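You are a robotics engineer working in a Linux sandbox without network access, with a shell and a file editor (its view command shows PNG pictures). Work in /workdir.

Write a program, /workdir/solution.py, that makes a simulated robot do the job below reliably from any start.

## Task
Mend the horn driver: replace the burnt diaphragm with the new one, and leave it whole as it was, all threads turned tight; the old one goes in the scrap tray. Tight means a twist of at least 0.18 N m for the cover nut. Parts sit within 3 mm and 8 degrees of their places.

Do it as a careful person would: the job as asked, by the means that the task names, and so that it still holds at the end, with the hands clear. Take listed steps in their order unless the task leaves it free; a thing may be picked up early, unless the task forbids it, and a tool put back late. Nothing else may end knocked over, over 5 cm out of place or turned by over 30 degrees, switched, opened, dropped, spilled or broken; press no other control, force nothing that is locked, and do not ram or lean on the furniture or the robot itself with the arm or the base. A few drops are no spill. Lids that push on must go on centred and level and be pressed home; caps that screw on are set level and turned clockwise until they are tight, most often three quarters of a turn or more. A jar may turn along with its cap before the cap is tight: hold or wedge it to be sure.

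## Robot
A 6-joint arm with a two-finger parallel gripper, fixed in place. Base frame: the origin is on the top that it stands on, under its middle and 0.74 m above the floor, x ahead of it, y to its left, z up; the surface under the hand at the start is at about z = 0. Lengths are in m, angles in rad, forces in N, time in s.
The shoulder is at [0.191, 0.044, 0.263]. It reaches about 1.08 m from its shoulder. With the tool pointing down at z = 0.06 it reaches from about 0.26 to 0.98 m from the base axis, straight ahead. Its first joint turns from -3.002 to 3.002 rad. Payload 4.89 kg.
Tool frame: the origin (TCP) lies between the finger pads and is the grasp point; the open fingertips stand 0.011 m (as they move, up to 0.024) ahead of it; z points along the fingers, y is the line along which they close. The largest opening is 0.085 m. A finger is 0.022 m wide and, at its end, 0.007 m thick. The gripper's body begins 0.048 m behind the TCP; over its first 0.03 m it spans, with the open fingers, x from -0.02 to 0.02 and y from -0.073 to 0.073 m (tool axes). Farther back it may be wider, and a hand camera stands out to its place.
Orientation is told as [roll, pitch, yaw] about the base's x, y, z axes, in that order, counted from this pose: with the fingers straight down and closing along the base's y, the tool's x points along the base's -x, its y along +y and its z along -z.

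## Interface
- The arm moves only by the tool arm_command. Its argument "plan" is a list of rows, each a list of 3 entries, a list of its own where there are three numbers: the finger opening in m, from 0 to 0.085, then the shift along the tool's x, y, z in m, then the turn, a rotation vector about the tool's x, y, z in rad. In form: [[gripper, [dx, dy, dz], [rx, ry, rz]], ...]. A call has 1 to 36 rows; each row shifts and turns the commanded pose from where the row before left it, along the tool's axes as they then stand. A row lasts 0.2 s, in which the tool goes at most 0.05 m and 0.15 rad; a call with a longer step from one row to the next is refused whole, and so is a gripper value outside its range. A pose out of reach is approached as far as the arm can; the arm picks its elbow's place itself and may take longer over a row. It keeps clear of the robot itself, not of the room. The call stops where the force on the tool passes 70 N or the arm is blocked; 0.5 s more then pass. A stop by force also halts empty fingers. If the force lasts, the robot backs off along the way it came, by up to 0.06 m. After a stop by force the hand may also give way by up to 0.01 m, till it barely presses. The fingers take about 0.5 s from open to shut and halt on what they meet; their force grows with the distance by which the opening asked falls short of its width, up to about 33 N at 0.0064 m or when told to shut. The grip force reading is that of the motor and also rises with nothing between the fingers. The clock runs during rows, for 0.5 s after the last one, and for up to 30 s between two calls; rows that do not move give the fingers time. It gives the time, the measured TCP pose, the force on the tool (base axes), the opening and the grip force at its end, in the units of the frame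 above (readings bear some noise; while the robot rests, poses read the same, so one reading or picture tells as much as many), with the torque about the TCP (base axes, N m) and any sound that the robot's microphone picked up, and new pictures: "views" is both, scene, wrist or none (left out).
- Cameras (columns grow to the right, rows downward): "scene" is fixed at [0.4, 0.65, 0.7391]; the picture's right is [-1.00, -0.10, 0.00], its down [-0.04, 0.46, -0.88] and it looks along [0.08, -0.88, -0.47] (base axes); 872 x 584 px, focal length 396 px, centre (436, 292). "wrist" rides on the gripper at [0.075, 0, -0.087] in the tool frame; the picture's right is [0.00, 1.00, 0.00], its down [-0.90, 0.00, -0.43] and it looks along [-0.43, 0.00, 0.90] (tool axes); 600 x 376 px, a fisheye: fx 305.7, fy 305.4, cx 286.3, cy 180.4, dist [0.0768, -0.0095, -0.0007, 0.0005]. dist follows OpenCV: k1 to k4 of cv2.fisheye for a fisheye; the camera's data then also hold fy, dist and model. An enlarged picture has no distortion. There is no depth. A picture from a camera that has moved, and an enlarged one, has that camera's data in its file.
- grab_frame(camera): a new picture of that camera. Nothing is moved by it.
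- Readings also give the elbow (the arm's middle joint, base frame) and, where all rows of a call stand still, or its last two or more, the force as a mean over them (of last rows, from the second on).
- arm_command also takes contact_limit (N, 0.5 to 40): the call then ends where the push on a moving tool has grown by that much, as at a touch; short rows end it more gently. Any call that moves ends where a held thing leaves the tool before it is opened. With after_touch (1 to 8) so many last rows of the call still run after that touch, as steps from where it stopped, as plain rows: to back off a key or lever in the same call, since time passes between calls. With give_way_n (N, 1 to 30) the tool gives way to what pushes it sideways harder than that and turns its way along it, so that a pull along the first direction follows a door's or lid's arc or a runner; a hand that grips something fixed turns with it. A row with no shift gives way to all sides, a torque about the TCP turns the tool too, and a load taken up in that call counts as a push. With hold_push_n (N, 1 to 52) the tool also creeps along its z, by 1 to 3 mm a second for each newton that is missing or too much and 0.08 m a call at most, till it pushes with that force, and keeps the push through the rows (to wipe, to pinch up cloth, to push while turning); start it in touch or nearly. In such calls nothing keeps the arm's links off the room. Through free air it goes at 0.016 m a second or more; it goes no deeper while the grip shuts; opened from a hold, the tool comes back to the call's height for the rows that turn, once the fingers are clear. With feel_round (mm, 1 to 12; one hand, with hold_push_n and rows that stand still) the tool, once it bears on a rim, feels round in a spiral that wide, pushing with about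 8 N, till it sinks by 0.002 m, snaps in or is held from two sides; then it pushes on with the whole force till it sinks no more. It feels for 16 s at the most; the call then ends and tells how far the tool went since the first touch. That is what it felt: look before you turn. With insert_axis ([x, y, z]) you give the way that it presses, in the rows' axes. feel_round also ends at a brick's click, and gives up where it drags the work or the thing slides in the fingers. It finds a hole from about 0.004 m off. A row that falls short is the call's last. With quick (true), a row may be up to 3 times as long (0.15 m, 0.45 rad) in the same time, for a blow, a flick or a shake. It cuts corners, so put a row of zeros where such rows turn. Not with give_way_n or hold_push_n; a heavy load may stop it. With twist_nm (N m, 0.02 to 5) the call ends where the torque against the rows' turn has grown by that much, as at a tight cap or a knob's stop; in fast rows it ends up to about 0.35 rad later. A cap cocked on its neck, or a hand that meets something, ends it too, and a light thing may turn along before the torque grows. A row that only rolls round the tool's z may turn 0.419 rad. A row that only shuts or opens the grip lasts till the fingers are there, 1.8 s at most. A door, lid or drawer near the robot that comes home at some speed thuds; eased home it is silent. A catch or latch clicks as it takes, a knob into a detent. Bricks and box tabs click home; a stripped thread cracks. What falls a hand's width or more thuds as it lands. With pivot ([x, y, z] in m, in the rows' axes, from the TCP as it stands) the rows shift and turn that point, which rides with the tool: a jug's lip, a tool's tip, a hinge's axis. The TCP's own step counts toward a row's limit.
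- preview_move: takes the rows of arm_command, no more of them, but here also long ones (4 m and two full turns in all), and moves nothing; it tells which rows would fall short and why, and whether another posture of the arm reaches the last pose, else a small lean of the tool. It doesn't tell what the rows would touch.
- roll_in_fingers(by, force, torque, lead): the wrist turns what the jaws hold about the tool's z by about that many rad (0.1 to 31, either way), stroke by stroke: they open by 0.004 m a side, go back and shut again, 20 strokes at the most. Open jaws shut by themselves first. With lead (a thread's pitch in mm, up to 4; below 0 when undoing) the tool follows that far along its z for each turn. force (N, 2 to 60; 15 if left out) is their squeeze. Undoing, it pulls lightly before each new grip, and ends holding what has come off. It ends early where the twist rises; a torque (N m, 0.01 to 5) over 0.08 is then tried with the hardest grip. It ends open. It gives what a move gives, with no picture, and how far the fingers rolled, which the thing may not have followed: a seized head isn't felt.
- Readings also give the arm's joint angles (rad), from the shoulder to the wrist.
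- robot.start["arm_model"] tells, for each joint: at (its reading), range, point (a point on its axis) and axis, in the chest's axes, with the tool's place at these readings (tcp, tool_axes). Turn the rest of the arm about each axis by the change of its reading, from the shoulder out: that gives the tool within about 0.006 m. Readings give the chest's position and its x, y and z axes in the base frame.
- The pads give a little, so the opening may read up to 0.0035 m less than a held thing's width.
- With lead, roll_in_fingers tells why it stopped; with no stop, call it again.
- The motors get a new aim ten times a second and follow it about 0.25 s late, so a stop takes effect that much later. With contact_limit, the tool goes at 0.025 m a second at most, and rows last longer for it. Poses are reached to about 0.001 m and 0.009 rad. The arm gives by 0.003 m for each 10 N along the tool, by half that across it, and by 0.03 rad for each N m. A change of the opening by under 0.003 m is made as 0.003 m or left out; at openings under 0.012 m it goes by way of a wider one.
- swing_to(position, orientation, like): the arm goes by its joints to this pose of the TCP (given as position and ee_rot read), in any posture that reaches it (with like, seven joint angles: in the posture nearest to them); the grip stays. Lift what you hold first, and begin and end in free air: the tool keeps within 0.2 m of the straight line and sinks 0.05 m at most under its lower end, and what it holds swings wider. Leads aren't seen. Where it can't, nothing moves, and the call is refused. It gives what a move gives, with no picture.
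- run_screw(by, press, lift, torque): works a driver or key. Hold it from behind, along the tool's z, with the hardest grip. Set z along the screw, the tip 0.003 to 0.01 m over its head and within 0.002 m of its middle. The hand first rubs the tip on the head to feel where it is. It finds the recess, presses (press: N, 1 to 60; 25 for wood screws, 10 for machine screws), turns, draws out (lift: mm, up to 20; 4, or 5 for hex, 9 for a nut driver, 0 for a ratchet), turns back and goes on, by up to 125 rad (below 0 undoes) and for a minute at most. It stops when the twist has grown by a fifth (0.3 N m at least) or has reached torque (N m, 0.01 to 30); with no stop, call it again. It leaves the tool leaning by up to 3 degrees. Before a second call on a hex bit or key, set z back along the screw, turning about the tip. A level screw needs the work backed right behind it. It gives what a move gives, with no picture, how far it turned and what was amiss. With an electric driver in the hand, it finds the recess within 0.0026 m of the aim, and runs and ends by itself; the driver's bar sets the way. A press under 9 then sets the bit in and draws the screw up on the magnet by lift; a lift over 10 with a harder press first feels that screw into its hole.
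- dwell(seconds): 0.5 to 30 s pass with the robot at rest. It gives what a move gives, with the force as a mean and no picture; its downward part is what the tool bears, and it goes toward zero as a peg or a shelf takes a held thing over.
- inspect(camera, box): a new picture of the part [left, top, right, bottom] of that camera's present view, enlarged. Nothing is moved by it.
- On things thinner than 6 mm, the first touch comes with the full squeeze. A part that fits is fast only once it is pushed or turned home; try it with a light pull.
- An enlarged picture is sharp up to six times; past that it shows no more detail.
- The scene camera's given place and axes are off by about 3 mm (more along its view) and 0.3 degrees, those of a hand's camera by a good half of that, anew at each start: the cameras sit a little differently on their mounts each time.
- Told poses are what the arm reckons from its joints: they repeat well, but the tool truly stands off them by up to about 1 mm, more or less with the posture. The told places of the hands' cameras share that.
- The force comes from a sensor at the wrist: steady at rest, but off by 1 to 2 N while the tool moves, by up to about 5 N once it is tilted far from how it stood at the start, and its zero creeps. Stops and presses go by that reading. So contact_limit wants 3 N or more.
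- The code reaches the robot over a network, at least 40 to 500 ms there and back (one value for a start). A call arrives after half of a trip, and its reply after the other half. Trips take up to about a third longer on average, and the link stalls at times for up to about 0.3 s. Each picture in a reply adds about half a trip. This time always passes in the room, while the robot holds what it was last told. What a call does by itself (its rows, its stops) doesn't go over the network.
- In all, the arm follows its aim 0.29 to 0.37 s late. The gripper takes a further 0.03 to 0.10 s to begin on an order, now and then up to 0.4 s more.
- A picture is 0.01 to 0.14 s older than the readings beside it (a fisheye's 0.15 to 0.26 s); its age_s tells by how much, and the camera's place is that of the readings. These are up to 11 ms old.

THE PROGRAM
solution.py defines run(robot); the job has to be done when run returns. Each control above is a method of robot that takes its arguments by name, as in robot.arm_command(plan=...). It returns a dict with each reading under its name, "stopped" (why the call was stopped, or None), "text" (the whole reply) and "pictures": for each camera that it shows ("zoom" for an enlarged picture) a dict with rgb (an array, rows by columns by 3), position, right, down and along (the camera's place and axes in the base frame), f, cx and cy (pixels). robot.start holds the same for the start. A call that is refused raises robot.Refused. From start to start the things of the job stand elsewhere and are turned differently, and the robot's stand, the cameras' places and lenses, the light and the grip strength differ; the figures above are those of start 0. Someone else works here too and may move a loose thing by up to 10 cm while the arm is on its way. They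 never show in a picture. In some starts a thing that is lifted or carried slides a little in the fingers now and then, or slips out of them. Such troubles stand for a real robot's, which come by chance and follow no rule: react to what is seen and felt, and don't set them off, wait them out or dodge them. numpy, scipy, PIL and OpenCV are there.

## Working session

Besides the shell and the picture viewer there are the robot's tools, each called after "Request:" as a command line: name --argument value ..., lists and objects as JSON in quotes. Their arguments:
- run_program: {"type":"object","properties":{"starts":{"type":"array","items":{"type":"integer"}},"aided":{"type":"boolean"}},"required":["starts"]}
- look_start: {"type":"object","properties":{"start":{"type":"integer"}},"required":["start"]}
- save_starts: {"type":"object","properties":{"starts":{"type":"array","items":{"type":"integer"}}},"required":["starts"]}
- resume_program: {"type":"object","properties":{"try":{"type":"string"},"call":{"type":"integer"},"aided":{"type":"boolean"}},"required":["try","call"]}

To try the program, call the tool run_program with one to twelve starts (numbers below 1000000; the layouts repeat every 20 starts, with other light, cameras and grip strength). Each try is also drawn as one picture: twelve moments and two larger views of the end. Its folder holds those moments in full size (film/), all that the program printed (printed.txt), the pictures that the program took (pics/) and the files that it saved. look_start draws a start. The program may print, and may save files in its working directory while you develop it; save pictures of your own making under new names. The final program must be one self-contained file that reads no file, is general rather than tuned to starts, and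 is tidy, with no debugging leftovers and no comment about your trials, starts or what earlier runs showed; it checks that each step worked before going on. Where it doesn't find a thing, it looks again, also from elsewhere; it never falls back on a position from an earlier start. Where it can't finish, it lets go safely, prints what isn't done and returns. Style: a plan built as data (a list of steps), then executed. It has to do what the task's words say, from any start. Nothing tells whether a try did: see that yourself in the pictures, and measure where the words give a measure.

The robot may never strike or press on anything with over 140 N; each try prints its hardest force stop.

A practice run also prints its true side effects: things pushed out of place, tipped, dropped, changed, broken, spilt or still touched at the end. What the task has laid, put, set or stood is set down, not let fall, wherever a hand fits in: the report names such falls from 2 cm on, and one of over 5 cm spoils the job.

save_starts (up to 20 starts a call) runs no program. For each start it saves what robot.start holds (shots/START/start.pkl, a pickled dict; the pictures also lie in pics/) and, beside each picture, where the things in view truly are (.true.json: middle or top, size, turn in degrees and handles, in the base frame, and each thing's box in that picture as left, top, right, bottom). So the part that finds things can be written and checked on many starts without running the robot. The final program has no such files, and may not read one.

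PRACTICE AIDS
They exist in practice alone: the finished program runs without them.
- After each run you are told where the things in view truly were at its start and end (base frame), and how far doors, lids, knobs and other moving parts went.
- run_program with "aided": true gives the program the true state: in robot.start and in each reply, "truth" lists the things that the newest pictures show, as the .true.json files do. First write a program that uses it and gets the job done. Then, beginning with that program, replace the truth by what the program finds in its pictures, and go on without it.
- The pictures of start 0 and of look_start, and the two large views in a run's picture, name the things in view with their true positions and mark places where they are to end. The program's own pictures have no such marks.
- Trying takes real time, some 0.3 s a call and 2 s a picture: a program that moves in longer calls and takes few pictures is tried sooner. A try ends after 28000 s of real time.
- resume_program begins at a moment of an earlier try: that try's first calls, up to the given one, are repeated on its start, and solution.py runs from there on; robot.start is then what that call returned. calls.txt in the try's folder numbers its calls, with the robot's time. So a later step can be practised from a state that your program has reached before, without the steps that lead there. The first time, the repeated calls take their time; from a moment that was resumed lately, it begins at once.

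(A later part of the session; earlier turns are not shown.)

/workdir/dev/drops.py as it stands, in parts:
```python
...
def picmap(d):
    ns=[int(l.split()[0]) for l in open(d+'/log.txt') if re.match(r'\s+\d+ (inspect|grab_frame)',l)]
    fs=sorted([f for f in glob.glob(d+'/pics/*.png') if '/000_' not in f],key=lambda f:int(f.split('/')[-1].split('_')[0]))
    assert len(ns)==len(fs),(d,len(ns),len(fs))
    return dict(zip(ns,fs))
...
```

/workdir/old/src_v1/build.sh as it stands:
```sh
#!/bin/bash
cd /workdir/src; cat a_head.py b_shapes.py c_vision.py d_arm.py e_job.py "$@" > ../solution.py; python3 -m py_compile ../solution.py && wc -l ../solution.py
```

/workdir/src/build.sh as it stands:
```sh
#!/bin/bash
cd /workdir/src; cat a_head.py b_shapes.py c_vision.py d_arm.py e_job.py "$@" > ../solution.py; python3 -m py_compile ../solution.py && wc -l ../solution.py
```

```bash
cd /workdir; cat src/e_job.py
```

```text
# ---------------------------------------------------------------- the job

LOOK_Z, SEARCH_Z, HIGH_Z = 0.135, 0.2, 0.36
LOW_THINGS_Z = 0.033
THREAD_Z = 0.0503
STROKE = 2 * WRIST_LIMIT
TIGHT_NM = 0.28
PAD_DEPTH = 0.016
CAMERA_UP_LIMIT, CAMERA_DOWN_LIMIT = -1.15, 0.71
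STUDS = copies(STUD_ANGLES, *[circle(0.0025, z, 6, at=(STUD_RADIUS, 0)) for z in (0.047, STUD_TOP_Z)])


class Thing:
    """Something on the table, and where it was last seen. Its first shape is the upright one."""

    def __init__(self, name, shapes):
        self.name, self.shapes, self.shape, self.frame = name, shapes, shapes[0], None

    def points(self, frame=None):
        return carry(self.frame if frame is None else frame, self.shape.edges[:, :3])


class Part(Thing):
    """A part of the driver.

    seat is its pose on the driver, lead the height from which it is lowered onto that, grip_z
    the height of the grasp point over its foot, and squeeze the opening asked for to hold it.
    """

    def __init__(self, name, shapes, seat, lead, width, grip_z, squeeze=0.0, beneath=None):
        super().__init__(name, shapes)
        self.seat, self.lead, self.width, self.grip_z = seat, lead, width, grip_z
        self.squeeze, self.beneath = squeeze, beneath
        self.opening, self.threaded = width + 0.010, shapes is NUT
        self.tried = self.tight = self.lost = False


def make_parts():
    on_plate = pose(z=PLATE_Z)
    parts = [Part(f"nut {number}", NUT, pose(*STUD_RADIUS * unit(angle), NUT_SEAT_Z),
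                  0.014, 0.026, 0.0455) for number, angle in enumerate(STUD_ANGLES, 1)]
    parts += [Part("cover", COVER, on_plate, 0.024, 0.057, 0.0295, beneath="clamp ring"),
              Part("clamp ring", RING, pose(z=0.05), 0.011, 0.048, 0.023, beneath="new diaphragm"),
              Part("burnt diaphragm", BURNT_DIAPHRAGM, on_plate, 0.017, 0.048, 0.023, 0.043),
              Part("new diaphragm", NEW_DIAPHRAGM, on_plate, 0.017, 0.048, 0.023, 0.043)]
    return {part.name: part for part in parts}


def best_rest(lean):
    """The most upright way to set a part down, and the hand's pitch for it.

    lean is the hand's pitch with the part upright. A part that cannot be righted at once is
    stood on its side first.
    """
    for rest in (0, PI / 2, -PI / 2, PI):
        if CAMERA_UP_LIMIT < wrap(lean + rest) < CAMERA_DOWN_LIMIT:
            return rest, wrap(lean + rest)


class Job:
    def __init__(self, robot):
        self.arm = Arm(robot)
        self.eye, self.map, self.parts = Eye(self.arm), TableMap(), make_parts()
        self.driver, self.tray = Thing("driver", [DRIVER]), Thing("scrap tray", [TRAY])
        self.held = self.in_hand = None

    # ------------------------------------------------------------ where things are

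    def others(self, thing):
        return [part for part in self.parts.values()
                if part.frame is not None and part not in (thing, self.held)]

    def obstacles(self, part):
        """Points on all the small things but this part."""
        return np.vstack([thing.points() for thing in self.others(part) + [self.driver, self.tray]
                          if thing.frame is not None] + [carry(self.driver.frame, STUDS[:, :3])])

    def on_driver(self, frame):
        return apart(frame, self.driver.frame) < 0.07 and frame[2, 3] > 0.025

    def in_tray(self, part):
        middle = between(self.tray.frame, part.frame @ pose(z=part.shape.height / 2))[:3, 3]
        return np.all(np.abs(middle) < (0.045, 0.035, 0.018))

    def stud_under(self, part):
        """The stud that a nut is on, or None."""
        for angle in STUD_ANGLES:
            stud = self.driver.frame @ pose(*STUD_RADIUS * unit(angle))
            if (part.threaded and apart(stud, part.frame) < 0.003 and tilt_of(part.frame) < 0.2
                    and PLATE_Z < part.frame[2, 3] < STUD_TOP_Z - 0.001):
                return stud
        return None

    def seated(self, part):
        miss, turns = between(self.driver.frame @ part.seat, part.frame), part.shape.turns
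        return (np.hypot(*miss[:2, 3]) < 0.002 and abs(miss[2, 3]) < 0.0012
                and tilt_of(miss) < 0.04 and abs(wrap(yaw_of(miss) * turns)) <= 0.09 * turns)

    def parked(self, part):
        return (abs(part.frame[2, 3]) < 0.002 and tilt_of(part.frame) < 0.05
                and apart(part.frame, self.driver.frame) > 0.075 + part.shape.radius)

    def moved(self, thing, frame):
        """Note a thing's new pose; what lies on the driver has gone along with it."""
        if thing is self.driver:
            for part in self.others(thing):
                if self.on_driver(part.frame):
                    part.frame = frame @ between(thing.frame, part.frame)
        thing.frame = frame

    def floor(self, places):
        """How high the hand has to be over these places to pass with what it holds."""
        points, hang, span = self.obstacles(None), 0.034, 0.07
        if self.held:
            hang = max(0.024, -self.held.points(self.in_hand)[:, 2].min())
        near = np.linalg.norm(places[:, None] - points[:, :2], axis=2) < span
        return np.maximum((near * points[:, 2]).max(1), LOW_THINGS_Z) + hang + 0.008

    # ------------------------------------------------------------ looking

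    def may_lie(self, thing):
        """A test of places: a part lies on the open table, and not where its like is."""
        def allowed(places):
            good = self.map.open_at(places) > 0.01
            for other in (self.driver, self.tray):
                if other.frame is not None:
                    good |= np.linalg.norm(places - other.frame[:2, 3], axis=1) < 0.08
            for other in self.others(thing):
                if other.shape is thing.shape:
                    good &= np.linalg.norm(places - other.frame[:2, 3], axis=1) > 0.018
            return good
        return allowed if isinstance(thing, Part) else None

    def overview(self, over):
        """A wide picture from high above a place; it adds to the map of the table."""
        self.arm.fingers(WIDE_OPEN).stand(over, HIGH_Z, lambda places: HIGH_Z)
        view = self.eye.wide()
        view.learn_table()
        self.map.add(view)
        return view

    def scan(self, view, thing, shapes, near):
        """A thing's pose on the table from a wide picture, made sure of by an enlarged one."""
        tipped = np.array([0, 0, 0.003, 0.25, 0.25, 0])
        leads = [lead for shape in shapes for lead in search(
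            [view], shape, levelled(near, 0), (0.45, 0.45, 0, 0, 0, PI), 5, self.may_lie(thing))]
        for lead in sorted(leads, key=lambda lead: -lead.merit)[:3]:
            shape = lead.shape
            close = self.eye.zoom(lead.frame, shape, 0.02)
            spread = (0.008, 0.008, 0, 0, 0, PI) + tipped * (shape is not shapes[0])
            seen = search([close], shape, lead.frame, spread)[0]
            beside = halo(1.3 * shape.radius + 0.004, shape.height)
            if seen.sure and close.colour_match("table", beside, seen.frame[None])[0] > 0.4:
                return seen.frame @ shape.rest
        return None

    def hunt(self, thing, shapes, leads):
        """Look for a thing from above: over each lead, and then from all round the first."""
        stands = [lead @ pose(yaw=turn) for turn in (0, PI) for lead in leads]
        stands += [leads[0] @ pose(yaw=angle) @ pose(reach)
                   for reach in (0.15, 0.4) for angle in np.arange(0.5, 6) * PI / 3]
        for stand in stands:
            with suppress(Trouble):
                frame = self.scan(self.overview(stand), thing, shapes, stand)
                if frame is not None:
                    return frame
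        raise Trouble(f"the {thing.name} was not found")

    def follow(self, thing, least=0.45):
        """Measure the driver or the tray again from where the hand is; True if it is there."""
        seen = track([self.eye.zoom(thing.frame, thing.shape)], thing.shape, thing.frame, FLAT)
        if seen.edges > least:
            self.moved(thing, seen.frame)
        return seen.edges > least

    def visit(self, thing):
        """Look at the driver or the tray from close by; where it isn't, search for it."""
        for _ in range(3):
            self.arm.stand(levelled(thing.frame, 0) @ self.heading(thing), LOOK_Z, self.floor)
            if self.follow(thing):
                return
            self.moved(thing, self.hunt(thing, thing.shapes, [thing.frame]))
        raise Trouble(f"the {thing.name} is not seen well enough")

    def heading(self, thing):
        return pose(yaw=yaw_of(self.driver.frame) - yaw_of(thing.frame))

    def adopt(self, part, seen, views):
        """Take a sighting as a part's pose, made exact by what the part rests on."""
        part.frame, part.lost = seen.frame @ seen.shape.rest, False
        stud, z = self.stud_under(part), part.frame[2, 3]
        if stud is not None:
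            part.frame = fit(views, part.shape, levelled(stud, z), 1 - FLAT - TILT)
        elif tilt_of(part.frame) < 0.045:
            levels = [part.seat[2, 3], PLATE_Z] if self.on_driver(part.frame) else [
                TRAY_FLOOR_Z if self.in_tray(part) else 0.0]
            for level in levels:
                if abs(level - z) < (0.0012 if level > 0.01 else 0.0025):
                    part.frame = fit(views, part.shape, levelled(part.frame, level), FLAT)

    def measure(self, part):
        """Measure a part that is about where it was last seen; True if it is there."""
        view = self.eye.zoom(part.frame, part.shape)
        seen = track([view], part.shape, part.frame, FREE)
        if seen.sure:
            self.adopt(part, seen, [view])
        return seen.sure

    def rummage(self, part, near):
        """Look from two sides for a part that may lie any way up; True if it is found."""
        views = []
        for turn in (0, PI / 2):
            over = pose(*near[:2, 3], 0, yaw_of(self.arm.aim) + turn)
            self.arm.fingers(WIDE_OPEN).stand(over, SEARCH_Z, self.floor)
            views.append(self.eye.zoom(over, DRIVER, 0.065))
        found = [seen for shape in part.shapes for seen in search(
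            views, shape, raised(over, 0.033), (0.095, 0.095, 0.036, 0.9, 0.9, PI), 4,
            self.may_lie(part)) if seen.sure]
        if found:
            self.adopt(part, max(found, key=lambda seen: seen.merit), views)
        return bool(found)

    def locate(self, part):
        """Look at a part from close by; where it isn't, search for it."""
        for _ in range(4):
            if not part.lost:
                self.arm.fingers(max(part.opening, 0.05))
                if self.on_driver(part.frame):
                    self.visit(self.driver)
                else:
                    self.arm.travel(self.grasp(part) @ pose(z=0.06), self.floor)
                if self.measure(part):
                    return
            part.lost, last = True, levelled(part.frame, 0)
            if not (self.rummage(part, last) or self.rummage(part, self.driver.frame)):
                self.rummage(part, self.hunt(part, part.shapes, [last]))
            if not part.lost and tilt_of(part.frame) > 0.1:
                return
        raise Trouble(f"the {part.name} is not seen well enough")

    # ------------------------------------------------------------ choosing the hand's pose

    def risks(self, part, points, hands):
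        """For poses of the hand: how much it crowds these points, big things and the table."""
        x, y, z = np.moveaxis(carry(np.linalg.inv(hands), points), -1, 0)
        side, tip = part.opening / 2, finger_reach(part.width)
        depth = np.zeros(len(hands))
        for middle, half, inner, outer, start in (
                (0, 0.011, side, side + 0.007, -tip),  # fingers
                (0, 0.02, side, side + 0.03, 0.02),  # knuckles
                (0, 0.02, -1, 0.073, 0.048),  # body
                (0.05, 0.05, -1, 0.025, 0.062),  # camera
                (0, 0.045, -1, 0.045, 0.08), (0, 0.065, -1, 0.065, 0.17)):  # flange, wrist
            inside = [half - abs(x - middle), abs(y) - inner, outer - abs(y), z - start]
            depth = np.maximum(depth, np.min(inside, 0).max(1) + 0.003)
        camera, wrist = np.moveaxis(carry(hands, np.array([(0.1, 0, 0.06), (0, 0, 0.242)])), 1, 0)
        out = wrist[:, :2] - self.arm.axis
        outward = (hands[:, :2, 2] * out).sum(1) / np.linalg.norm(out, axis=1)
        forearm_z = wrist[:, 2] + 0.1 * outward / np.hypot(outward, hands[:, 2, 2])
        rolls = np.array([self.arm.joints_at(hand)[1] for hand in hands])
        return (2000 * depth + 200 * np.maximum(0.14 - forearm_z, 0) + 9 * (abs(rolls) > 2.8)
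                + 20 * np.maximum(0.08 - self.map.open_at(camera[:, :2]), 0)
                + 300 * np.maximum(0.14 - self.map.open_at(wrist[:, :2]), 0) * (wrist[:, 2] < 0.25))

    def grasp(self, part):
        """The hand's pose for taking a part across its round side.

        It is in reach and clear of other things, and lets a fallen part be turned upright.
        """
        frame, tip, hands, costs = part.frame, finger_reach(part.width), [], []
        uphill = np.arctan2(frame[2, 1], frame[2, 0]) if np.hypot(*frame[2, :2]) > 0.1 else 0
        lowest = max(part.points()[:, 2].min(), 0) + 0.0015
        for turn in uphill + np.arange(12) * PI / 6:
            waist = frame @ pose(z=part.grip_z - PAD_DEPTH, yaw=turn)
            upright = np.arctan2(waist[2, 0], waist[2, 2])
            for lean in [0] + [upright + pitch for pitch in (0, 0.15, -0.15, 0.3, -0.3, 0.5, 0.7)]:
                hand = waist @ pitched(lean) @ pose(z=PAD_DEPTH)
                if tilt_of(hand) < CAMERA_DOWN_LIMIT + 0.03:
                    corners = [(x, y * part.opening / 2, -tip) for x in (0.011, -0.011) for y in (1, -1)]
                    hands.append(raised(hand, max(lowest - carry(hand, np.array(corners))[:, 2].min(), 0)))
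                    rest, pitch = best_rest(lean)
                    later = self.arm.joints_at(self.driver.frame @ pose(yaw=turn))[1]
                    costs.append(10 * abs(rest) + 4 * abs(pitch) + 3 * tilt_of(hand) + 5 * abs(hand[2, 1])
                                 + 0.3 * (turn != 0) + 0.3 * abs(np.sin(turn)) + 3 * (abs(later) > 2.8))
        costs += self.risks(part, np.vstack([self.obstacles(part), part.points()]), np.array(hands))
        for index in np.argsort(costs)[:40]:
            if self.arm.reaches(hands[index] @ pose(z=0.06), self.floor, [hands[index]]):
                return hands[index]
        raise Trouble(f"the {part.name} is out of reach")

    def free_spot(self, part):
        """A pose on the bare table for the held part: near, roomy and well within reach."""
        lean = -np.arctan2(self.in_hand[0, 2], self.in_hand[2, 2])
        rest = best_rest(lean)[0]
        lie = pitched(rest) @ pose(yaw=yaw_of(pitched(lean) @ self.in_hand))
        lie = raised(lie, -part.points(lie)[:, 2].min())
        good = self.map.room > part.shape.radius + 0.035
< truncated lines 298-316 >
...in_hand)
            around = [pose(*0.06 * unit(angle), 0.08) @ hand for angle in np.arange(4) * PI / 2]
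            if self.arm.reaches(raised(hand, 0.03), self.floor, [hand] + around):
                return spot
        raise Trouble(f"there is no room for the {part.name}")

    def tray_spot(self):
        """A place in the tray, counted from the tray, that the held part can be brought to."""
        inward = -self.tray.frame[:2, 3] / np.hypot(*self.tray.frame[:2, 3])
        for shift in (0, 0.012, -0.012):
            for turn in (0, PI / 2, -PI / 2, PI):
                spot = pose(*self.tray.frame[:2, 3] + shift * inward, TRAY_FLOOR_Z,
                            yaw_of(self.driver.frame) + turn)
                hand = spot @ np.linalg.inv(self.in_hand)
                if self.arm.reaches(raised(hand, 0.04), self.floor, [hand]):
                    return between(self.tray.frame, spot)
        raise Trouble("the tray is out of reach")

    # ------------------------------------------------------------ handling

    def check_grip(self, part):
        if abs(self.arm.gap - part.width) > 0.003:
            raise Trouble(f"the {part.name} is not between the fingers")

    def pick(self, part):
        """Take a part that has just been located, off its thread if it is on one."""
        arm, hand = self.arm, self.grasp(part)
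        top = part.points(between(hand, part.frame))[:, 2].max()
        above = hand @ pose(z=min(top + 0.032, 0.055))
        arm.fingers(part.opening).travel(above, self.floor)
        arm.settle(above)
        if arm.glide(hand, 0.004).send(contact_limit=6) and between(hand, arm.hand)[2, 3] > 0.003:
            raise Trouble(f"the fingers met something on the way to the {part.name}")
        arm.fingers(part.squeeze).wait(2).send()
        self.check_grip(part)
        self.in_hand = between(arm.hand, part.frame)
        if self.stud_under(part) is not None:
            self.unscrew(part)
        self.held, arm.load = part, part.width
        arm.lift(0.024, 0.006).send()

    def line_up(self, target, exact):
        """Bring the held part to a pose, allowing for how it sits in the fingers."""
        arm, part = self.arm, self.held
        near_enough = np.array([0.0005, 0.0005, 0.002, 0.015, 0.015, 0.014]) * (1 if exact else 5)
        for _ in range(4):
            guess = arm.hand @ self.in_hand
            view = self.eye.zoom(guess, part.shape)
            seen = track([view], part.shape, guess, FREE)
            if not seen.sure:
                seen = search([view], part.shape, guess, (0.012, 0.012, 0.012, 0.7, 0.7, 0.8), 4)[0]
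            if not seen.sure:
                if exact:
                    raise Trouble(f"the {part.name} is not seen well in the fingers")
                return
            self.in_hand = between(arm.hand, seen.frame)
            if exact and tilt_of(self.in_hand) > 0.12:
                raise Trouble(f"the {part.name} sits askew in the fingers")
            if np.all(np.abs(steps_of(between(target, seen.frame))) < near_enough):
                return
            arm.settle(target @ np.linalg.inv(self.in_hand))

    def lower(self, base, place, lead):
        """Carry the held part to a place on a base (None: the table) and lower it till it touches.

        Returns how far above that place it came to rest.
        """
        arm, target = self.arm, base.frame @ place if base else place
        arm.travel(raised(target, lead) @ np.linalg.inv(self.in_hand), self.floor)
        if base:
            if not self.follow(base, 0.28):
                raise Trouble(f"the {base.name} is not where it was")
            target = base.frame @ place
        if tilt_of(self.in_hand) < 0.5:
            self.line_up(raised(target, lead), exact=base is self.driver)
        height = (arm.hand @ self.in_hand)[2, 3] - target[2, 3]
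        arm.lift(-height - 0.003, 0.002).send(contact_limit=4)
        return (arm.hand @ self.in_hand)[2, 3] - target[2, 3]

    def release(self):
        arm, part = self.arm, self.held
        part.frame = arm.hand @ self.in_hand
        self.held = arm.load = None
        arm.fingers(part.opening).wait().glide(arm.aim @ pose(z=0.03), 0.015).lift(0.01).send()

    def park(self):
        """Set the held part down on the table."""
        for _ in range(3):
            spot, tipped = self.free_spot(self.held), tilt_of(self.in_hand) > 0.3
            if self.lower(None, spot, 0.025 if tipped else 0.012) < (0.014 if tipped else 0.006):
                return self.release()
            self.map.block(spot)
            self.arm.lift(0.02).send()
        raise Trouble(f"something is in the way of the {self.held.name}")

    def feel_home(self, place):
        """Feel for the studs with a part that has come down on them."""
        arm, part = self.arm, self.held
        if part.squeeze == 0:
            arm.wait(10).send(hold_push_n=8, feel_round=3)
            arm.aim = arm.hand
        if (arm.hand @ self.in_hand)[2, 3] - place[2, 3] > 0.002:
            raise Trouble(f"the {part.name} does not go down to its place")

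    # ------------------------------------------------------------ threads

    def regrip(self, nut, roll):
        """Let go of a nut on its stud, roll the wrist to this reading, and grip again."""
        self.arm.fingers(nut.opening).spin(self.arm.roll - roll).wait().fingers(0)

    def comes_free(self):
        """Try the gripped nut with a light pull."""
        arm = self.arm
        arm.wait(3).send()
        before = arm.reading["mean force"][2]
        arm.lift(0.002).wait(3).send()
        if arm.reading["mean force"][2] > before - 3:
            return True
        arm.lift(-0.002).wait().send()
        return False

    def unscrew(self, nut):
        needed = (THREAD_Z - nut.frame[2, 3]) / PITCH * 2 * PI
        nut.tight = False
        for strokes in range(12):
            if strokes * STROKE > needed - 4 and self.comes_free():
                self.in_hand = pose(z=-nut.grip_z)
                return
            self.regrip(nut, WRIST_LIMIT)
            self.arm.spin(STROKE, STROKE / (2 * PI) * PITCH).wait().send()
            self.check_grip(nut)
        raise Trouble(f"the {nut.name} does not come off")

    def screw_down(self, nut):
        """Start the held nut on its thread, run it down and tighten it."""
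        arm, stud = self.arm, self.driver.frame @ nut.seat
        start, axis = arm.aim, levelled(arm.hand @ self.in_hand, 0)
        for angle in np.linspace(0, min(WRIST_LIMIT - arm.roll, 2.5), 19)[1:]:
            arm.glide(axis @ pose(z=-angle / (2 * PI) * PITCH, yaw=-angle) @ between(axis, start))
        arm.send()
        self.held = arm.load = None
        nut.frame = levelled(stud, THREAD_Z)
        upright = pose(*stud[:2, 3], THREAD_Z + nut.grip_z, yaw_of(arm.aim))
        arm.fingers(nut.opening).glide(upright, 0.005).send()
        arm.settle(upright)
        for _ in range(9):
            self.regrip(nut, -WRIST_LIMIT)
            arm.send()
            self.check_grip(nut)
            snug = arm.spin(-STROKE, -STROKE / (2 * PI) * PITCH).wait().send(twist_nm=0.15)
            if snug or arm.hand[2, 3] < NUT_SEAT_Z + nut.grip_z - 0.0005:
                break
        arm.fingers(nut.opening).wait().send()
        arm.command("roll_in_fingers", by=9, torque=TIGHT_NM, lead=PITCH * 1000)
        nut.frame, nut.tight = stud, "torque asked" in arm.reading["text"]
        arm.fingers(max(arm.gap, nut.opening)).lift(0.03).send()

    # ------------------------------------------------------------ the steps of the plan

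    def find_driver(self):
        arm = self.arm
        views = (View(arm.robot.start["pictures"]["scene"], Camera()), self.eye.first)
        leads = [lead for view in views for lead in search(
            [view], WHOLE_DRIVER, WORLD, (1, 1, 0, 0, 0, PI), 4,
            lambda places: np.abs(np.hypot(*places.T) - 0.6) < 0.35)]
        leads = [lead.frame for lead in sorted(leads, key=lambda lead: -lead.merit)[:3]]
        with suppress(Trouble):
            arm.glide(levelled(arm.aim, HIGH_Z)).send()
        for goal in (levelled(lead, HIGH_Z) for lead in leads):
            if arm.reaches(goal, lambda places: HIGH_Z):
                break
            with suppress(Trouble):
                arm.command("swing_to", position=goal[:3, 3].tolist(), like=arm.reading["joint angles"],
                            orientation=[0, 0, float(wrap(yaw_of(goal) + PI))])
                break
        self.driver.frame = self.hunt(self.driver, [WHOLE_DRIVER], leads + [arm.hand])

    def survey(self):
        """Map the table round the driver, and find the tray and the new diaphragm."""
        wanted = (self.tray, self.parts["new diaphragm"])
        for turn in (0, 2 * PI / 3, -2 * PI / 3):
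            view = self.overview(self.driver.frame @ pose(yaw=turn))
            for thing in wanted:
                if thing.frame is None:
                    thing.frame = self.scan(view, thing, [thing.shape], self.driver.frame)
        for thing in wanted:
            if thing.frame is None:
                thing.frame = self.hunt(thing, thing.shapes, [self.driver.frame])

    def calibrate(self):
        """Learn how the camera sits on the hand from three looks at the driver."""
        arm, driver, views = self.arm, self.driver, []
        way = np.copysign(1, arm.joints_at(driver.frame)[1])
        for turn, z, side in ((PI, 0.17, 0.015), (PI / 2, 0.115, -0.015), (0, LOOK_Z, 0)):
            arm.stand(driver.frame @ pose(0, side, 0, way * turn), z, lambda places: z)
            views.append(self.eye.zoom(driver.frame, WHOLE_DRIVER, 0.012))
        frame = search(views[-1:], WHOLE_DRIVER, driver.frame, (0.015, 0.015, 0, 0, 0, PI))[0].frame
        for reach in (0.004, 0.0008):
            frame = fit(views, WHOLE_DRIVER, frame, FLAT, reach, calibrate=True)
        if min(edge_score([view], WHOLE_DRIVER, frame[None])[0] for view in views) < 0.55:
            self.eye.camera.mount = np.zeros(6)
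            driver.frame = self.hunt(driver, [WHOLE_DRIVER], [driver.frame])
            raise Trouble("the looks at the driver do not agree")
        driver.frame = frame
        for part in self.parts.values():
            if part.frame is None:
                part.frame = frame @ part.seat

    def set_aside(self, name):
        """See to it that a part stands upright on the table."""
        part = self.parts[name]
        for _ in range(5):
            self.locate(part)
            if self.parked(part):
                return
            self.pick(part)
            self.park()
        raise Trouble(f"the {name} does not lie flat on the table")

    def scrap(self, name):
        """See to it that a part lies in the scrap tray."""
        part = self.parts[name]
        self.visit(self.tray)
        self.locate(part)
        if self.in_tray(part):
            return
        if tilt_of(part.frame) > 0.05:
            self.set_aside(name)
        self.pick(part)
        if self.lower(self.tray, self.tray_spot(), 0.036) > 0.01:
            raise Trouble(f"something is in the way of the {name}")
        self.release()
        self.locate(part)
        if not self.in_tray(part):
            raise Trouble(f"the {name} is not in the tray")

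    def mount(self, name):
        """See to it that a part sits in its place on the driver; a nut, that it is tight."""
        part = self.parts[name]
        if part.tried:
            if self.done(part):
                return
            self.set_aside(name)
            self.visit(self.driver)
            if part.beneath:
                self.mount(part.beneath)
        part.tried = True
        self.set_aside(name)
        self.pick(part)
        place = levelled(part.seat, THREAD_Z) if part.threaded else part.seat
        if self.lower(self.driver, place, part.seat[2, 3] + part.lead - place[2, 3]) > 0.002:
            self.feel_home(place)
        if part.threaded:
            self.screw_down(part)
        else:
            self.release()
        if not self.done(part):
            raise Trouble(f"the {name} does not sit as it should")

    def done(self, part):
        self.locate(part)
        return self.seated(part) and part.tight == part.threaded

    def check(self):
        """Look the finished work over once more; seated nuts mean that all beneath is seated."""
        self.scrap("burnt diaphragm")
        for nut in NUTS:
            self.mount(nut)

    def withdraw(self):
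        self.arm.fingers(WIDE_OPEN).glide(levelled(self.arm.aim, max(self.arm.aim[2, 3], 0.25))).send()

    def let_go(self, trouble):
        """After trouble: put down what is held, open the fingers and lift the hand clear."""
        arm, part = self.arm, self.held
        if part and not isinstance(trouble, Slipped):
            with suppress(Slipped):
                try:
                    arm.lift(0.025, 0.01).send()
                    return self.park()
                except Slipped:
                    raise
                except Trouble:
                    arm.lift(-arm.aim[2, 3], 0.003).send(contact_limit=4)
                    return self.release()
        if part:
            part.frame, part.lost = levelled(arm.hand, 0), True
            self.held = arm.load = None
        else:
            arm.fingers(max(arm.opening, arm.gap + 0.008)).wait()
        arm.glide(arm.aim @ pose(z=0.03), 0.015).lift(0.01).send()


NUTS = ("nut 1", "nut 2", "nut 3")
PLAN = [
    ("find the driver", Job.find_driver),
    ("find the tray, the new diaphragm and room on the table", Job.survey),
    ("measure the driver", Job.calibrate),
    *[(f"unscrew {nut}", Job.set_aside, nut) for nut in NUTS],
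    ("lift off the cover", Job.set_aside, "cover"),
    ("lift off the clamp ring", Job.set_aside, "clamp ring"),
    ("put the burnt diaphragm in the scrap tray", Job.scrap, "burnt diaphragm"),
    ("fit the new diaphragm", Job.mount, "new diaphragm"),
    ("put the clamp ring back", Job.mount, "clamp ring"),
    ("put the cover back", Job.mount, "cover"),
    *[(f"screw {nut} on tight", Job.mount, nut) for nut in NUTS],
    ("look the work over", Job.check),
    ("take the hand away", Job.withdraw),
]
ATTEMPTS = 6


def attempt(job, title, action, *arguments):
    """Do one step, trying again after trouble; True if it got done."""
    for _ in range(ATTEMPTS):
        try:
            action(job, *arguments)
            return True
        except Trouble as trouble:
            print(f"{title}: {trouble}")
            try:
                job.let_go(trouble)
            except Trouble as more:
                print(f"letting go: {more}")
    return False


def run(robot):
    job = Job(robot)
    for index, step in enumerate(PLAN):
        if not attempt(job, *step):
            print("Not done: " + "; ".join(title for title, *_ in PLAN[index:-1]) + ".")
            attempt(job, *PLAN[-1])
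            return
    print("The driver is mended and the burnt diaphragm is in the scrap tray.")
```

```bash
cd /workdir; sed -n 290,320p src/e_job.py; cat src/z_dev.py src/h_inject.py src/h_short.py; ls runs; ls runs/016 | head
```

```text
    def free_spot(self, part):
        """A pose on the bare table for the held part: near, roomy and well within reach."""
        lean = -np.arctan2(self.in_hand[0, 2], self.in_hand[2, 2])
        rest = best_rest(lean)[0]
        lie = pitched(rest) @ pose(yaw=yaw_of(pitched(lean) @ self.in_hand))
        lie = raised(lie, -part.points(lie)[:, 2].min())
        good = self.map.room > part.shape.radius + 0.035
        for other in self.others(part) + [self.driver, self.tray]:
            gap = 0.045 if isinstance(other, Part) else 0.06
            good &= self.map.distances(other.frame) > other.shape.radius + part.shape.radius + gap
        cost = (self.map.distances(self.driver.frame) + self.map.distances(self.arm.hand) / 2
                - 1.5 * np.minimum(self.map.open, 0.18))
        turns, points, choices = wrap(np.arange(12) * PI / 6), self.obstacles(part), []
        while good.any() and len(choices) < 60:
            spots = np.array([pose(*self.map.places[good][cost[good].argmin()], 0,
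                                   yaw_of(self.arm.hand) + turn) @ lie for turn in turns])
            hands = spots @ np.linalg.inv(self.in_hand)
            risks = 0.3 * abs(turns) + 10 * cost[good].min() + self.risks(part, points, hands)
            if rest:
                next_grasp = np.linalg.inv(lie)[:3, :3], pitched(CAMERA_DOWN_LIMIT)[:3, :3]
                hands[:, :3, :3] = spots[:, :3, :3] @ next_grasp[0] @ next_grasp[1]
                risks += self.risks(part, points, hands)
            choices.append((risks.min(), spots[risks.argmin()]))
            good &= self.map.distances(spots[0]) > 0.03
        for _, spot in sorted(choices, key=lambda choice: choice[0]):
            hand = spot @ np.linalg.inv(self.in_hand)
            around = [pose(*0.06 * unit(angle), 0.08) @ hand for angle in np.arange(4) * PI / 2]
            if self.arm.reaches(raised(hand, 0.03), self.floor, [hand] + around):
                return spot
        raise Trouble(f"there is no room for the {part.name}")


# ======== development logging (not part of the final program)
import traceback, time as _time
_LOG = open("log.txt", "w")
def _log(*a):
    print(*a, file=_LOG, flush=True)
def _f(fr):
    return "(%.4f %.4f %.4f yaw %.1f tilt %.1f)" % (*fr[:3, 3], np.degrees(yaw_of(fr)), np.degrees(tilt_of(fr)))
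_STD = ('time_s','position','ee_rot','contact_force','ft_torque','finger_gap','finger_force','joint angles','elbow','chest','joints allow','mean force')
class _Spy:
    def __init__(s, robot):
        s.r, s.start, s.Refused, s.n, s.truth, s.seen = robot, robot.start, robot.Refused, 0, [], {}
    def __getattr__(s, name):
        def call(**k):
            try:
                r = getattr(s.r, name)(**k)
            except s.Refused as e:
                _log("   REFUSED", name, e, k); raise
            s.n += 1
            if name in ("inspect", "grab_frame"):
                s.truth = r.get("truth", [])
                _log("  ", s.n, name)
                for t in s.truth:
                    if t["name"] in ("new diaphragm", "scrap tray", "driver magnet", "driver leaflet"):
                        c = np.array(t["centre"]); old = s.seen.get(t["name"]); s.seen[t["name"]] = c
                        if old is not None and np.linalg.norm(c - old) > 0.004: _log("   TRUTH MOVED", t["name"], old, c)
            elif name == "preview_move":
                if "every" not in r["text"]: _log("  ", s.n, "preview", r["text"][:120])
            else:
                ex = " | ".join(l for l in r["text"].split("\n") if not l.startswith(_STD))
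                _log("  ", s.n, name[:4], len(k.get("plan", [])), {a: b for a, b in k.items() if a not in ("plan", "views", "like")} or "", "t", r["time_s"], r["position"], r["ee_rot"], "F", r.get("mean force", r["contact_force"]), "Tz", r["ft_torque"][2], "gap", r["finger_gap"], "q6", r["joint angles"][6], ex[:200])
            return r
        return call
_NAMES = {id(sh): n for n, shs in (("cover nut", NUT), ("driver cover", COVER), ("clamp ring", RING), ("burnt diaphragm", BURNT_DIAPHRAGM), ("new diaphragm", NEW_DIAPHRAGM), ("driver magnet", (DRIVER, WHOLE_DRIVER)), ("scrap tray", (TRAY,))) for sh in shs}
def _wrap_vision(name):
    inner = globals()[name]
    def outer(views, shape, *a, **k):
        _DEPTH[0] += 1
        try: r = inner(views, shape, *a, **k)
        finally: _DEPTH[0] -= 1
        b = (r[0] if r else None) if isinstance(r, list) else r
        if b is not None and not _DEPTH[0]:
            nm = _NAMES.get(id(shape), "?"); ts = [t for t in _SPY[0].truth if t["name"] == nm]
            t = min(ts, key=lambda t: np.linalg.norm(np.array(t["centre"][:2]) - b.frame[:2, 3])) if ts else None
            _log("      ", name, nm, _f(b.frame @ shape.rest), "e%.2f b%.2f a%.2f" % (b.edges, b.body, b.around), "TRUE %s foot %s yaw %s tilt %s" % (t["centre"][:2], t["foot_top_z"][0], t["yaw"] - 90, t["tilt"]) if t else "")
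        return r
    globals()[name] = outer
_DEPTH, _SPY = [0], [None]
_wrap_vision("search"); _wrap_vision("track")
def _wrap_method(name):
    inner = getattr(Job, name)
    def outer(self, *a, **k):
        _log(name.upper(), *[getattr(x, "name", x if isinstance(x, (str, float)) else "") for x in a])
        r = inner(self, *a, **k)
        if name == "lower": _log("   rest height %.4f" % r)
        if name in ("measure", "rummage"): _log("   ->", r, _f(a[0].frame))
        if name in ("free_spot", "grasp"): _log("   ->", _f(r))
        if name == "line_up": _log("   in hand", _f(self.in_hand))
        return r
    setattr(Job, name, outer)
for _n in "hunt locate measure grasp pick line_up lower release free_spot unscrew screw_down feel_home let_go visit rummage".split(): _wrap_method(_n)
_attempt = attempt
def attempt(job, title, *a):
    _log("=====", title, job.arm.reading["time_s"])
    r = _attempt(job, title, *a)
    if title.startswith("measure"): _log("mount", (job.eye.camera.mount * 1000).round(2), _f(job.driver.frame))
    if title.startswith("find the tray") and job.map is not None:
        cv2.imwrite("map.png", cv2.resize(np.hstack([job.map.bare * 255., job.map.room * 1000, job.map.open * 1000]).clip(0, 255).astype(np.uint8), None, fx=2, fy=2, interpolation=0))
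    return r
_print = print
def print(*a, **k):
    _print(*a, **k)
    if not k: _print("PRINT", *a, file=_LOG, flush=True)
_run = run
def run(robot):
    _SPY[0] = _Spy(robot)
    DEV_HOOK(_SPY[0])
    try: _run(_SPY[0])
    except Exception:
        _log(traceback.format_exc()); _print(traceback.format_exc()[-700:])
def DEV_HOOK(spy): pass

import random as _random, json as _json
_JOB = [None]
_init = Job.__init__
def _init2(self, robot):
    _init(self, robot); _JOB[0] = self
Job.__init__ = _init2
def _inject(spy, decide):
    """decide(part name) -> True to drop the part somewhere in this carry"""
    real = spy.r
    rng = _random.Random(int(abs(sum(spy.start["position"])) * 1e4) + int(spy.start["pictures"]["scene"]["rgb"][::7, ::7].sum()) % 9973)
    class R:
        start, Refused = real.start, real.Refused
        def __getattr__(s, name):
            if name != "arm_command": return getattr(real, name)
            def cmd(plan, **k):
                job = _JOB[0]
                way = np.hypot(*np.sum([r[1] for r in plan], 0)[:2])
                if job and job.held and way > 0.05 and len(k) == 1 and decide(job.held.name, rng):
                    n = rng.randrange(0, max(len(plan) - 6, 1))
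                    _log("INJECT drop", job.held.name, "row", n, "of", len(plan))
                    wide = min(job.held.width + 0.02, 0.085)
                    plan = plan[:n] + [[wide, *r[1:]] for r in plan[n:n + 4]] + [[wide, [0, 0, 0], [0, 0, 0]]] * 2 + [[plan[0][0], [0, 0, 0], [0, 0, 0]]] * 3
                    r = dict(real.arm_command(plan=plan[:36], **k)); r["stopped"] = "the held thing left the tool"
                    return r
                return real.arm_command(plan=plan, **k)
            return cmd
    spy.r = R()
def DEV_HOOK(spy): del PLAN[4:-1]
002_start4
003_start4
004_start4
005_start4
006_start4
007_start4
008_start1
008_start13
008_start16
008_start3
008_start8
008_start9
009_start4
010_start3
011_start17
011_start19
011_start3
012_start1
012_start3
013_start1
013_start3
014_start1
014_start19
014_start3
014_start4
015_start20
015_start22
015_start25
015_start26
015_start27
015_start30
015_start31
015_start32
016_start12ls: cannot access 'runs/016': No such file or directory
```

```bash
cd /workdir; src/build.sh z_dev.py; cp -r src old/src_v2_unrun 2>/dev/null; echo ok
```

```text
1441 ../solution.py
ok
```

Request:
run_program --starts '[26,1,19,4]' --aided true

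```text
start 26: the program ran to its end; ended at 1022 s after 372 calls; force stops 0; side effects: none; picture: runs/017_start26/film.png
truly, at the start (base frame, m): new diaphragm middle [0.091, -0.754, 0.009], turned 158.0 degrees; driver cover middle [0.25, -0.5, 0.052], turned -90.0 degrees; cover nut middle [0.282, -0.5, 0.06], turned -90.0 degrees; cover nut middle [0.219, -0.464, 0.06], turned -90.0 degrees; cover nut middle [0.219, -0.536, 0.06], turned -90.0 degrees; scrap top [0.188, -0.26, 0.004], turned -68.0 degrees
truly, at the end (base frame, m): driver cover middle [0.25, -0.5, 0.052], turned -90.0 degrees; cover nut middle [0.282, -0.499, 0.06], turned 22.0 degrees; cover nut middle [0.219, -0.463, 0.06], turned 24.0 degrees; cover nut middle [0.219, -0.535, 0.06], turned 28.0 degrees; burnt diaphragm middle [0.186, -0.261, 0.013], turned -90.0 degrees; scrap top [0.188, -0.26, 0.004], turned -68.0 degrees; driver magnet middle [0.24, -0.499, 0.028], turned -90.0 degrees; scrap tray middle [0.188, -0.26, 0.015], turned -68.0 degrees; driver leaflet middle [0.542, -0.608, 0.133], turned -78.0 degrees
The driver is mended and the burnt diaphragm is in the scrap tray.

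start 1: the program ran to its end; ended at 976 s after 420 calls; force stops 0; side effects: none; picture: runs/017_start1/film.png
truly, at the start (base frame, m): new diaphragm middle [0.594, -0.266, 0.009], turned 87.0 degrees; driver cover middle [0.6, -0.15, 0.052], turned -180.0 degrees; cover nut middle [0.6, -0.182, 0.06], turned -180.0 degrees; cover nut middle [0.636, -0.119, 0.06], turned -180.0 degrees; cover nut middle [0.564, -0.119, 0.06], turned -180.0 degrees; scrap top [0.929, -0.178, 0.004], turned 153.0 degrees; driver leaflet middle [0.534, -0.452, 0.133], turned 170.0 degrees; driver magnet middle [0.6, -0.14, 0.028], turned 180.0 degrees
truly, at the end (base frame, m): driver cover middle [0.599, -0.15, 0.052], turned -180.0 degrees; cover nut middle [0.599, -0.182, 0.06], turned 156.0 degrees; cover nut middle [0.635, -0.118, 0.06], turned -106.0 degrees; cover nut middle [0.562, -0.119, 0.06], turned 152.0 degrees; burnt diaphragm middle [0.93, -0.178, 0.013], turned -180.0 degrees; scrap top [0.93, -0.178, 0.004], turned 153.0 degrees; driver magnet middle [0.599, -0.14, 0.028], turned -180.0 degrees; driver leaflet middle [0.534, -0.452, 0.133], turned 170.0 degrees; scrap tray middle [0.93, -0.178, 0.015], turned 153.0 degrees
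unscrew nut 3: the part left the fingers
The driver is mended and the burnt diaphragm is in the scrap tray.

start 19: the program ran to its end; ended at 873 s after 389 calls; force stops 0; side effects: none; picture: runs/017_start19/film.png
truly, at the start (base frame, m): new diaphragm middle [0.129, -0.314, 0.009], turned -108.0 degrees; driver cover middle [0.25, -0.45, 0.052], turned -90.0 degrees; cover nut middle [0.282, -0.45, 0.06], turned -90.0 degrees; cover nut middle [0.219, -0.414, 0.06], turned -90.0 degrees; cover nut middle [0.219, -0.486, 0.06], turned -90.0 degrees; scrap top [0.263, -0.225, 0.004], turned -118.0 degrees
truly, at the end (base frame, m): driver cover middle [0.25, -0.449, 0.052], turned -90.0 degrees; cover nut middle [0.282, -0.448, 0.06], turned 24.0 degrees; cover nut middle [0.219, -0.412, 0.06], turned 32.0 degrees; cover nut middle [0.219, -0.485, 0.06], turned 33.0 degrees; burnt diaphragm middle [0.263, -0.225, 0.013], turned -90.0 degrees; scrap top [0.263, -0.225, 0.004], turned -118.0 degrees; driver magnet middle [0.24, -0.449, 0.028], turned -90.0 degrees; driver leaflet middle [0.497, -0.485, 0.133], turned -99.0 degrees; scrap tray middle [0.263, -0.225, 0.015], turned -118.0 degrees
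The driver is mended and the burnt diaphragm is in the scrap tray.

start 4: the program ran to its end; ended at 883 s after 352 calls; force stops 0; side effects: none; picture: runs/017_start4/film.png
truly, at the start (base frame, m): new diaphragm middle [0.212, -0.817, 0.009], turned 117.0 degrees; driver cover middle [0.25, -0.6, 0.052], turned -90.0 degrees; cover nut middle [0.282, -0.6, 0.06], turned -90.0 degrees; cover nut middle [0.219, -0.564, 0.06], turned -90.0 degrees; cover nut middle [0.219, -0.636, 0.06], turned -90.0 degrees; scrap top [0.182, -0.413, 0.004], turned -76.0 degrees; scrap tray middle [0.182, -0.413, 0.015], turned -76.0 degrees; driver magnet middle [0.24, -0.6, 0.028], turned -90.0 degrees; driver leaflet middle [0.54, -0.645, 0.133], turned -70.0 degrees
truly, at the end (base frame, m): driver cover middle [0.25, -0.6, 0.052], turned -90.0 degrees; cover nut middle [0.282, -0.6, 0.06], turned 20.0 degrees; cover nut middle [0.219, -0.563, 0.06], turned 23.0 degrees; cover nut middle [0.219, -0.636, 0.06], turned 3.0 degrees; burnt diaphragm middle [0.182, -0.414, 0.013], turned -90.0 degrees; scrap top [0.182, -0.413, 0.004], turned -76.0 degrees; driver magnet middle [0.24, -0.6, 0.028], turned -90.0 degrees; scrap tray middle [0.182, -0.413, 0.015], turned -76.0 degrees; driver leaflet middle [0.54, -0.645, 0.133], turned -70.0 degrees
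The driver is mended and the burnt diaphragm is in the scrap tray.
```

```bash
cd /workdir; grep -n "PRINT\|MOVED\|RUMMAGE\|HUNT\|FEEL\|REFUSED\|rest height" runs/017_start*/log.txt | cut -c1-150 | awk -F: '{print $1": "$3$4}' | sed 's#runs/017_##; s#/log.txt##' | awk '{k=$1; $1=""; a[k]=a[k]" |"$0} END{for(k in a) print k a[k]}' | sed 's/rest height//g'; grep -n "PRINT unscrew nut 3" -B14 -A30 runs/017_start1/log.txt | cut -c1-260
```

```text
start1: | HUNT driver |  0.0005 |  0.0009 | PRINT unscrew nut 3 the part left the fingers | RUMMAGE nut 3 |  0.0004 |  0.0045 |  0.0006 | TRUTH MOVED new diaphragm [ 0.594 -0.266 0.009] [ 0.6 -0.14 0.066] |  0.0003 | TRUTH MOVED new diaphragm [ 0.599 -0.14 0.066] [ 0.599 -0.14 0.049] |  0.0020 | FEEL_HOME |  0.0006 |  0.0002 |  -0.0002 | RUMMAGE nut 3 |  -0.0010 |  -0.0001 | PRINT The driver is mended and the burnt diaphragm is in the scrap tray.
start4: | HUNT driver |  -0.0010 |  -0.0013 |  -0.0010 |  0.0000 |  0.0001 |  0.0006 | TRUTH MOVED new diaphragm [ 0.212 -0.817 0.009] [ 0.242 -0.6 0.066] |  -0.0000 | TRUTH MOVED new diaphragm [ 0.241 -0.6 0.066] [ 0.24 -0.6 0.049] |  0.0002 |  0.0001 |  -0.0002 |  -0.0002 |  -0.0003 | PRINT The driver is mended and the burnt diaphragm is in the scrap tray.
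start19: | HUNT driver |  0.0005 |  -0.0007 |  -0.0006 |  -0.0001 |  0.0003 |  -0.0000 | TRUTH MOVED new diaphragm [ 0.129 -0.314 0.009] [ 0.241 -0.45 0.066] |  -0.0001 | TRUTH MOVED new diaphragm [ 0.24 -0.449 0.066] [ 0.24 -0.449 0.049] |  0.0002 |  0.0000 |  0.0045 | FEEL_HOME |  -0.0003 |  -0.0004 | PRINT The driver is mended and the burnt diaphragm is in the scrap tray.
start26: | HUNT driver |  0.0003 |  0.0006 |  0.0011 |  0.0004 |  0.0002 |  0.0000 | TRUTH MOVED new diaphragm [ 0.091 -0.754 0.009] [ 0.24 -0.5 0.066] |  -0.0000 | TRUTH MOVED new diaphragm [ 0.24 -0.5 0.066] [ 0.241 -0.5 0.049] |  0.0021 | FEEL_HOME |  -0.0001 |  0.0040 | FEEL_HOME |  -0.0001 |  0.0003 | PRINT The driver is mended and the burnt diaphragm is in the scrap tray.
149-   92 arm_ 34  t 266.3 [0.6358, -0.1195, 0.092] [0.003, 0.0, 2.544] F [0.7, 0.1, 0.5] Tz 0.01 gap 0.0261 q6 -2.978 
150-   93 arm_ 34  t 274.7 [0.6356, -0.1193, 0.0932] [0.001, -0.001, 2.544] F [0.6, 0.2, 1.2] Tz -0.01 gap 0.0255 q6 -2.979 
151-   94 arm_ 34  t 283.0 [0.6356, -0.1193, 0.0937] [0.002, 0.0, 2.543] F [1.0, 0.0, 0.5] Tz -0.01 gap 0.0255 q6 -2.978 
152-   95 arm_ 34  t 291.3 [0.6357, -0.1192, 0.0949] [0.002, -0.002, 2.545] F [0.4, 0.5, 0.6] Tz -0.02 gap 0.0261 q6 -2.978 
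153-   96 arm_ 34  t 299.6 [0.6355, -0.1194, 0.0956] [0.002, 0.002, 2.545] F [0.2, 0.1, 0.2] Tz -0.01 gap 0.0252 q6 -2.979 
154-   97 arm_ 34  t 307.9 [0.6354, -0.1193, 0.0963] [0.0, -0.002, 2.546] F [0.1, -0.8, 0.4] Tz 0.0 gap 0.0255 q6 -2.983 
155-   98 arm_ 3  t 309.3 [0.6354, -0.1193, 0.0961] [0.0, -0.002, 2.546] F [0.19, -0.54, 0.49] Tz 0.0 gap 0.0255 q6 -2.981 
156-   99 arm_ 4  t 310.8 [0.6355, -0.1195, 0.0979] [0.0, -0.002, 2.546] F [0.18, -0.38, -0.31] Tz 0.02 gap 0.0255 q6 -2.981 
157-   100 arm_ 5  t 312.5 [0.6353, -0.1194, 0.1214] [0.0, -0.002, 2.546] F [0.7, 0.2, -0.5] Tz 0.0 gap 0.0255 q6 -2.981 
158-FREE_SPOT nut 3
159-   -> (0.6900 -0.0400 0.0000 yaw -64.1 tilt 0.0)
160-LOWER   0.012
161-   102 arm_ 13  t 316.4 [0.6909, -0.0404, 0.0592] [-0.005, 0.007, 2.021] F [0.4, -0.02, 2.02] Tz 0.01 gap 0.0 q6 -2.297 stopped in row 13: the held thing left the tool; the commanded pose is now the measured one
162-   103 dwel 0 {'seconds': 0.5} t 317.5 [0.6911, -0.0405, 0.0595] [-0.005, 0.007, 2.021] F [1.12, 0.01, 0.58] Tz 0.01 gap 0.0 q6 -2.297 
163:PRINT unscrew nut 3: the part left the fingers
164-LET_GO 
165-   104 arm_ 3  t 318.8 [0.6911, -0.0402, 0.0997] [-0.005, 0.007, 2.021] F [0.6, 0.0, 0.0] Tz 0.0 gap 0.0 q6 -2.297 
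166-LOCATE nut 3
167-RUMMAGE nut 3 
168-   106 arm_ 6  t 321.4 [0.6912, -0.0409, 0.2003] [-0.005, 0.0, 2.021] F [0.35, 0.25, 0.47] Tz 0.02 gap 0.0853 q6 -2.3 
169-   107 inspect
170-   109 arm_ 36  t 329.5 [0.6915, -0.0402, 0.1997] [0.0, 0.002, -2.311] F [0.5, 0.8, 0.4] Tz 0.03 gap 0.0853 q6 2.033 
171-   110 arm_ 5  t 331.2 [0.6916, -0.0402, 0.1997] [0.0, 0.002, -2.691] F [0.39, 0.44, 0.35] Tz 0.02 gap 0.0853 q6 2.414 
172-   111 inspect
173-       search cover nut (0.7301 -0.1111 -0.0002 yaw 25.8 tilt 0.4) e0.96 b1.00 a1.00 TRUE [0.731, -0.11] foot 0.0 yaw -44.0 tilt 0
174-       search cover nut (0.6798 -0.0461 0.0073 yaw -119.4 tilt 78.6) e0.69 b1.00 a1.00 TRUE [0.694, -0.039] foot -0.007 yaw -120.0 tilt 79
175-       search cover nut (0.6977 -0.0278 0.0124 yaw 18.0 tilt 119.5) e0.35 b0.95 a0.96 TRUE [0.694, -0.039] foot -0.007 yaw -120.0 tilt 79
176-   -> True (0.7299 -0.1111 0.0000 yaw 25.8 tilt 0.0)
177-GRASP nut 3
178-   -> (0.7299 -0.1111 0.0455 yaw 25.8 tilt 0.0)
179-   113 arm_ 13  t 342.9 [0.7298, -0.1111, 0.1055] [0.0, 0.002, -2.691] F [1.26, 0.31, 0.21] Tz 0.02 gap 0.0505 q6 2.327 
180-MEASURE nut 3
181-   114 inspect
182-       track cover nut (0.7298 -0.1110 -0.0001 yaw 25.8 tilt 1.2) e0.92 b1.00 a1.00 TRUE [0.731, -0.11] foot 0.0 yaw -44.0 tilt 0
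183-   -> True (0.7304 -0.1107 0.0000 yaw 25.8 tilt 0.0)
184-===== lift off the cover 342.9
185-LOCATE cover
186-VISIT driver
187-   116 arm_ 15  t 347.4 [0.5984, -0.1403, 0.1355] [0.0, -0.004, -1.578] F [-0.05, 0.12, 0.48] Tz 0.01 gap 0.0673 q6 1.08 
188-   117 inspect
189-       track driver magnet (0.5991 -0.1401 0.0000 yaw 89.9 tilt 0.0) e0.94 b1.00 a0.88 TRUE [0.6, -0.14] foot 0.0 yaw -270.0 tilt 0
190-MEASURE cover
191-   118 inspect
192-       track driver cover (0.5991 -0.1403 0.0396 yaw 90.0 tilt 0.5) e0.75 b1.00 a0.07 TRUE [0.6, -0.15] foot 0.04 yaw -270.0 tilt 0
193-   -> True (0.5992 -0.1400 0.0400 yaw 90.1 tilt 0.0)
```

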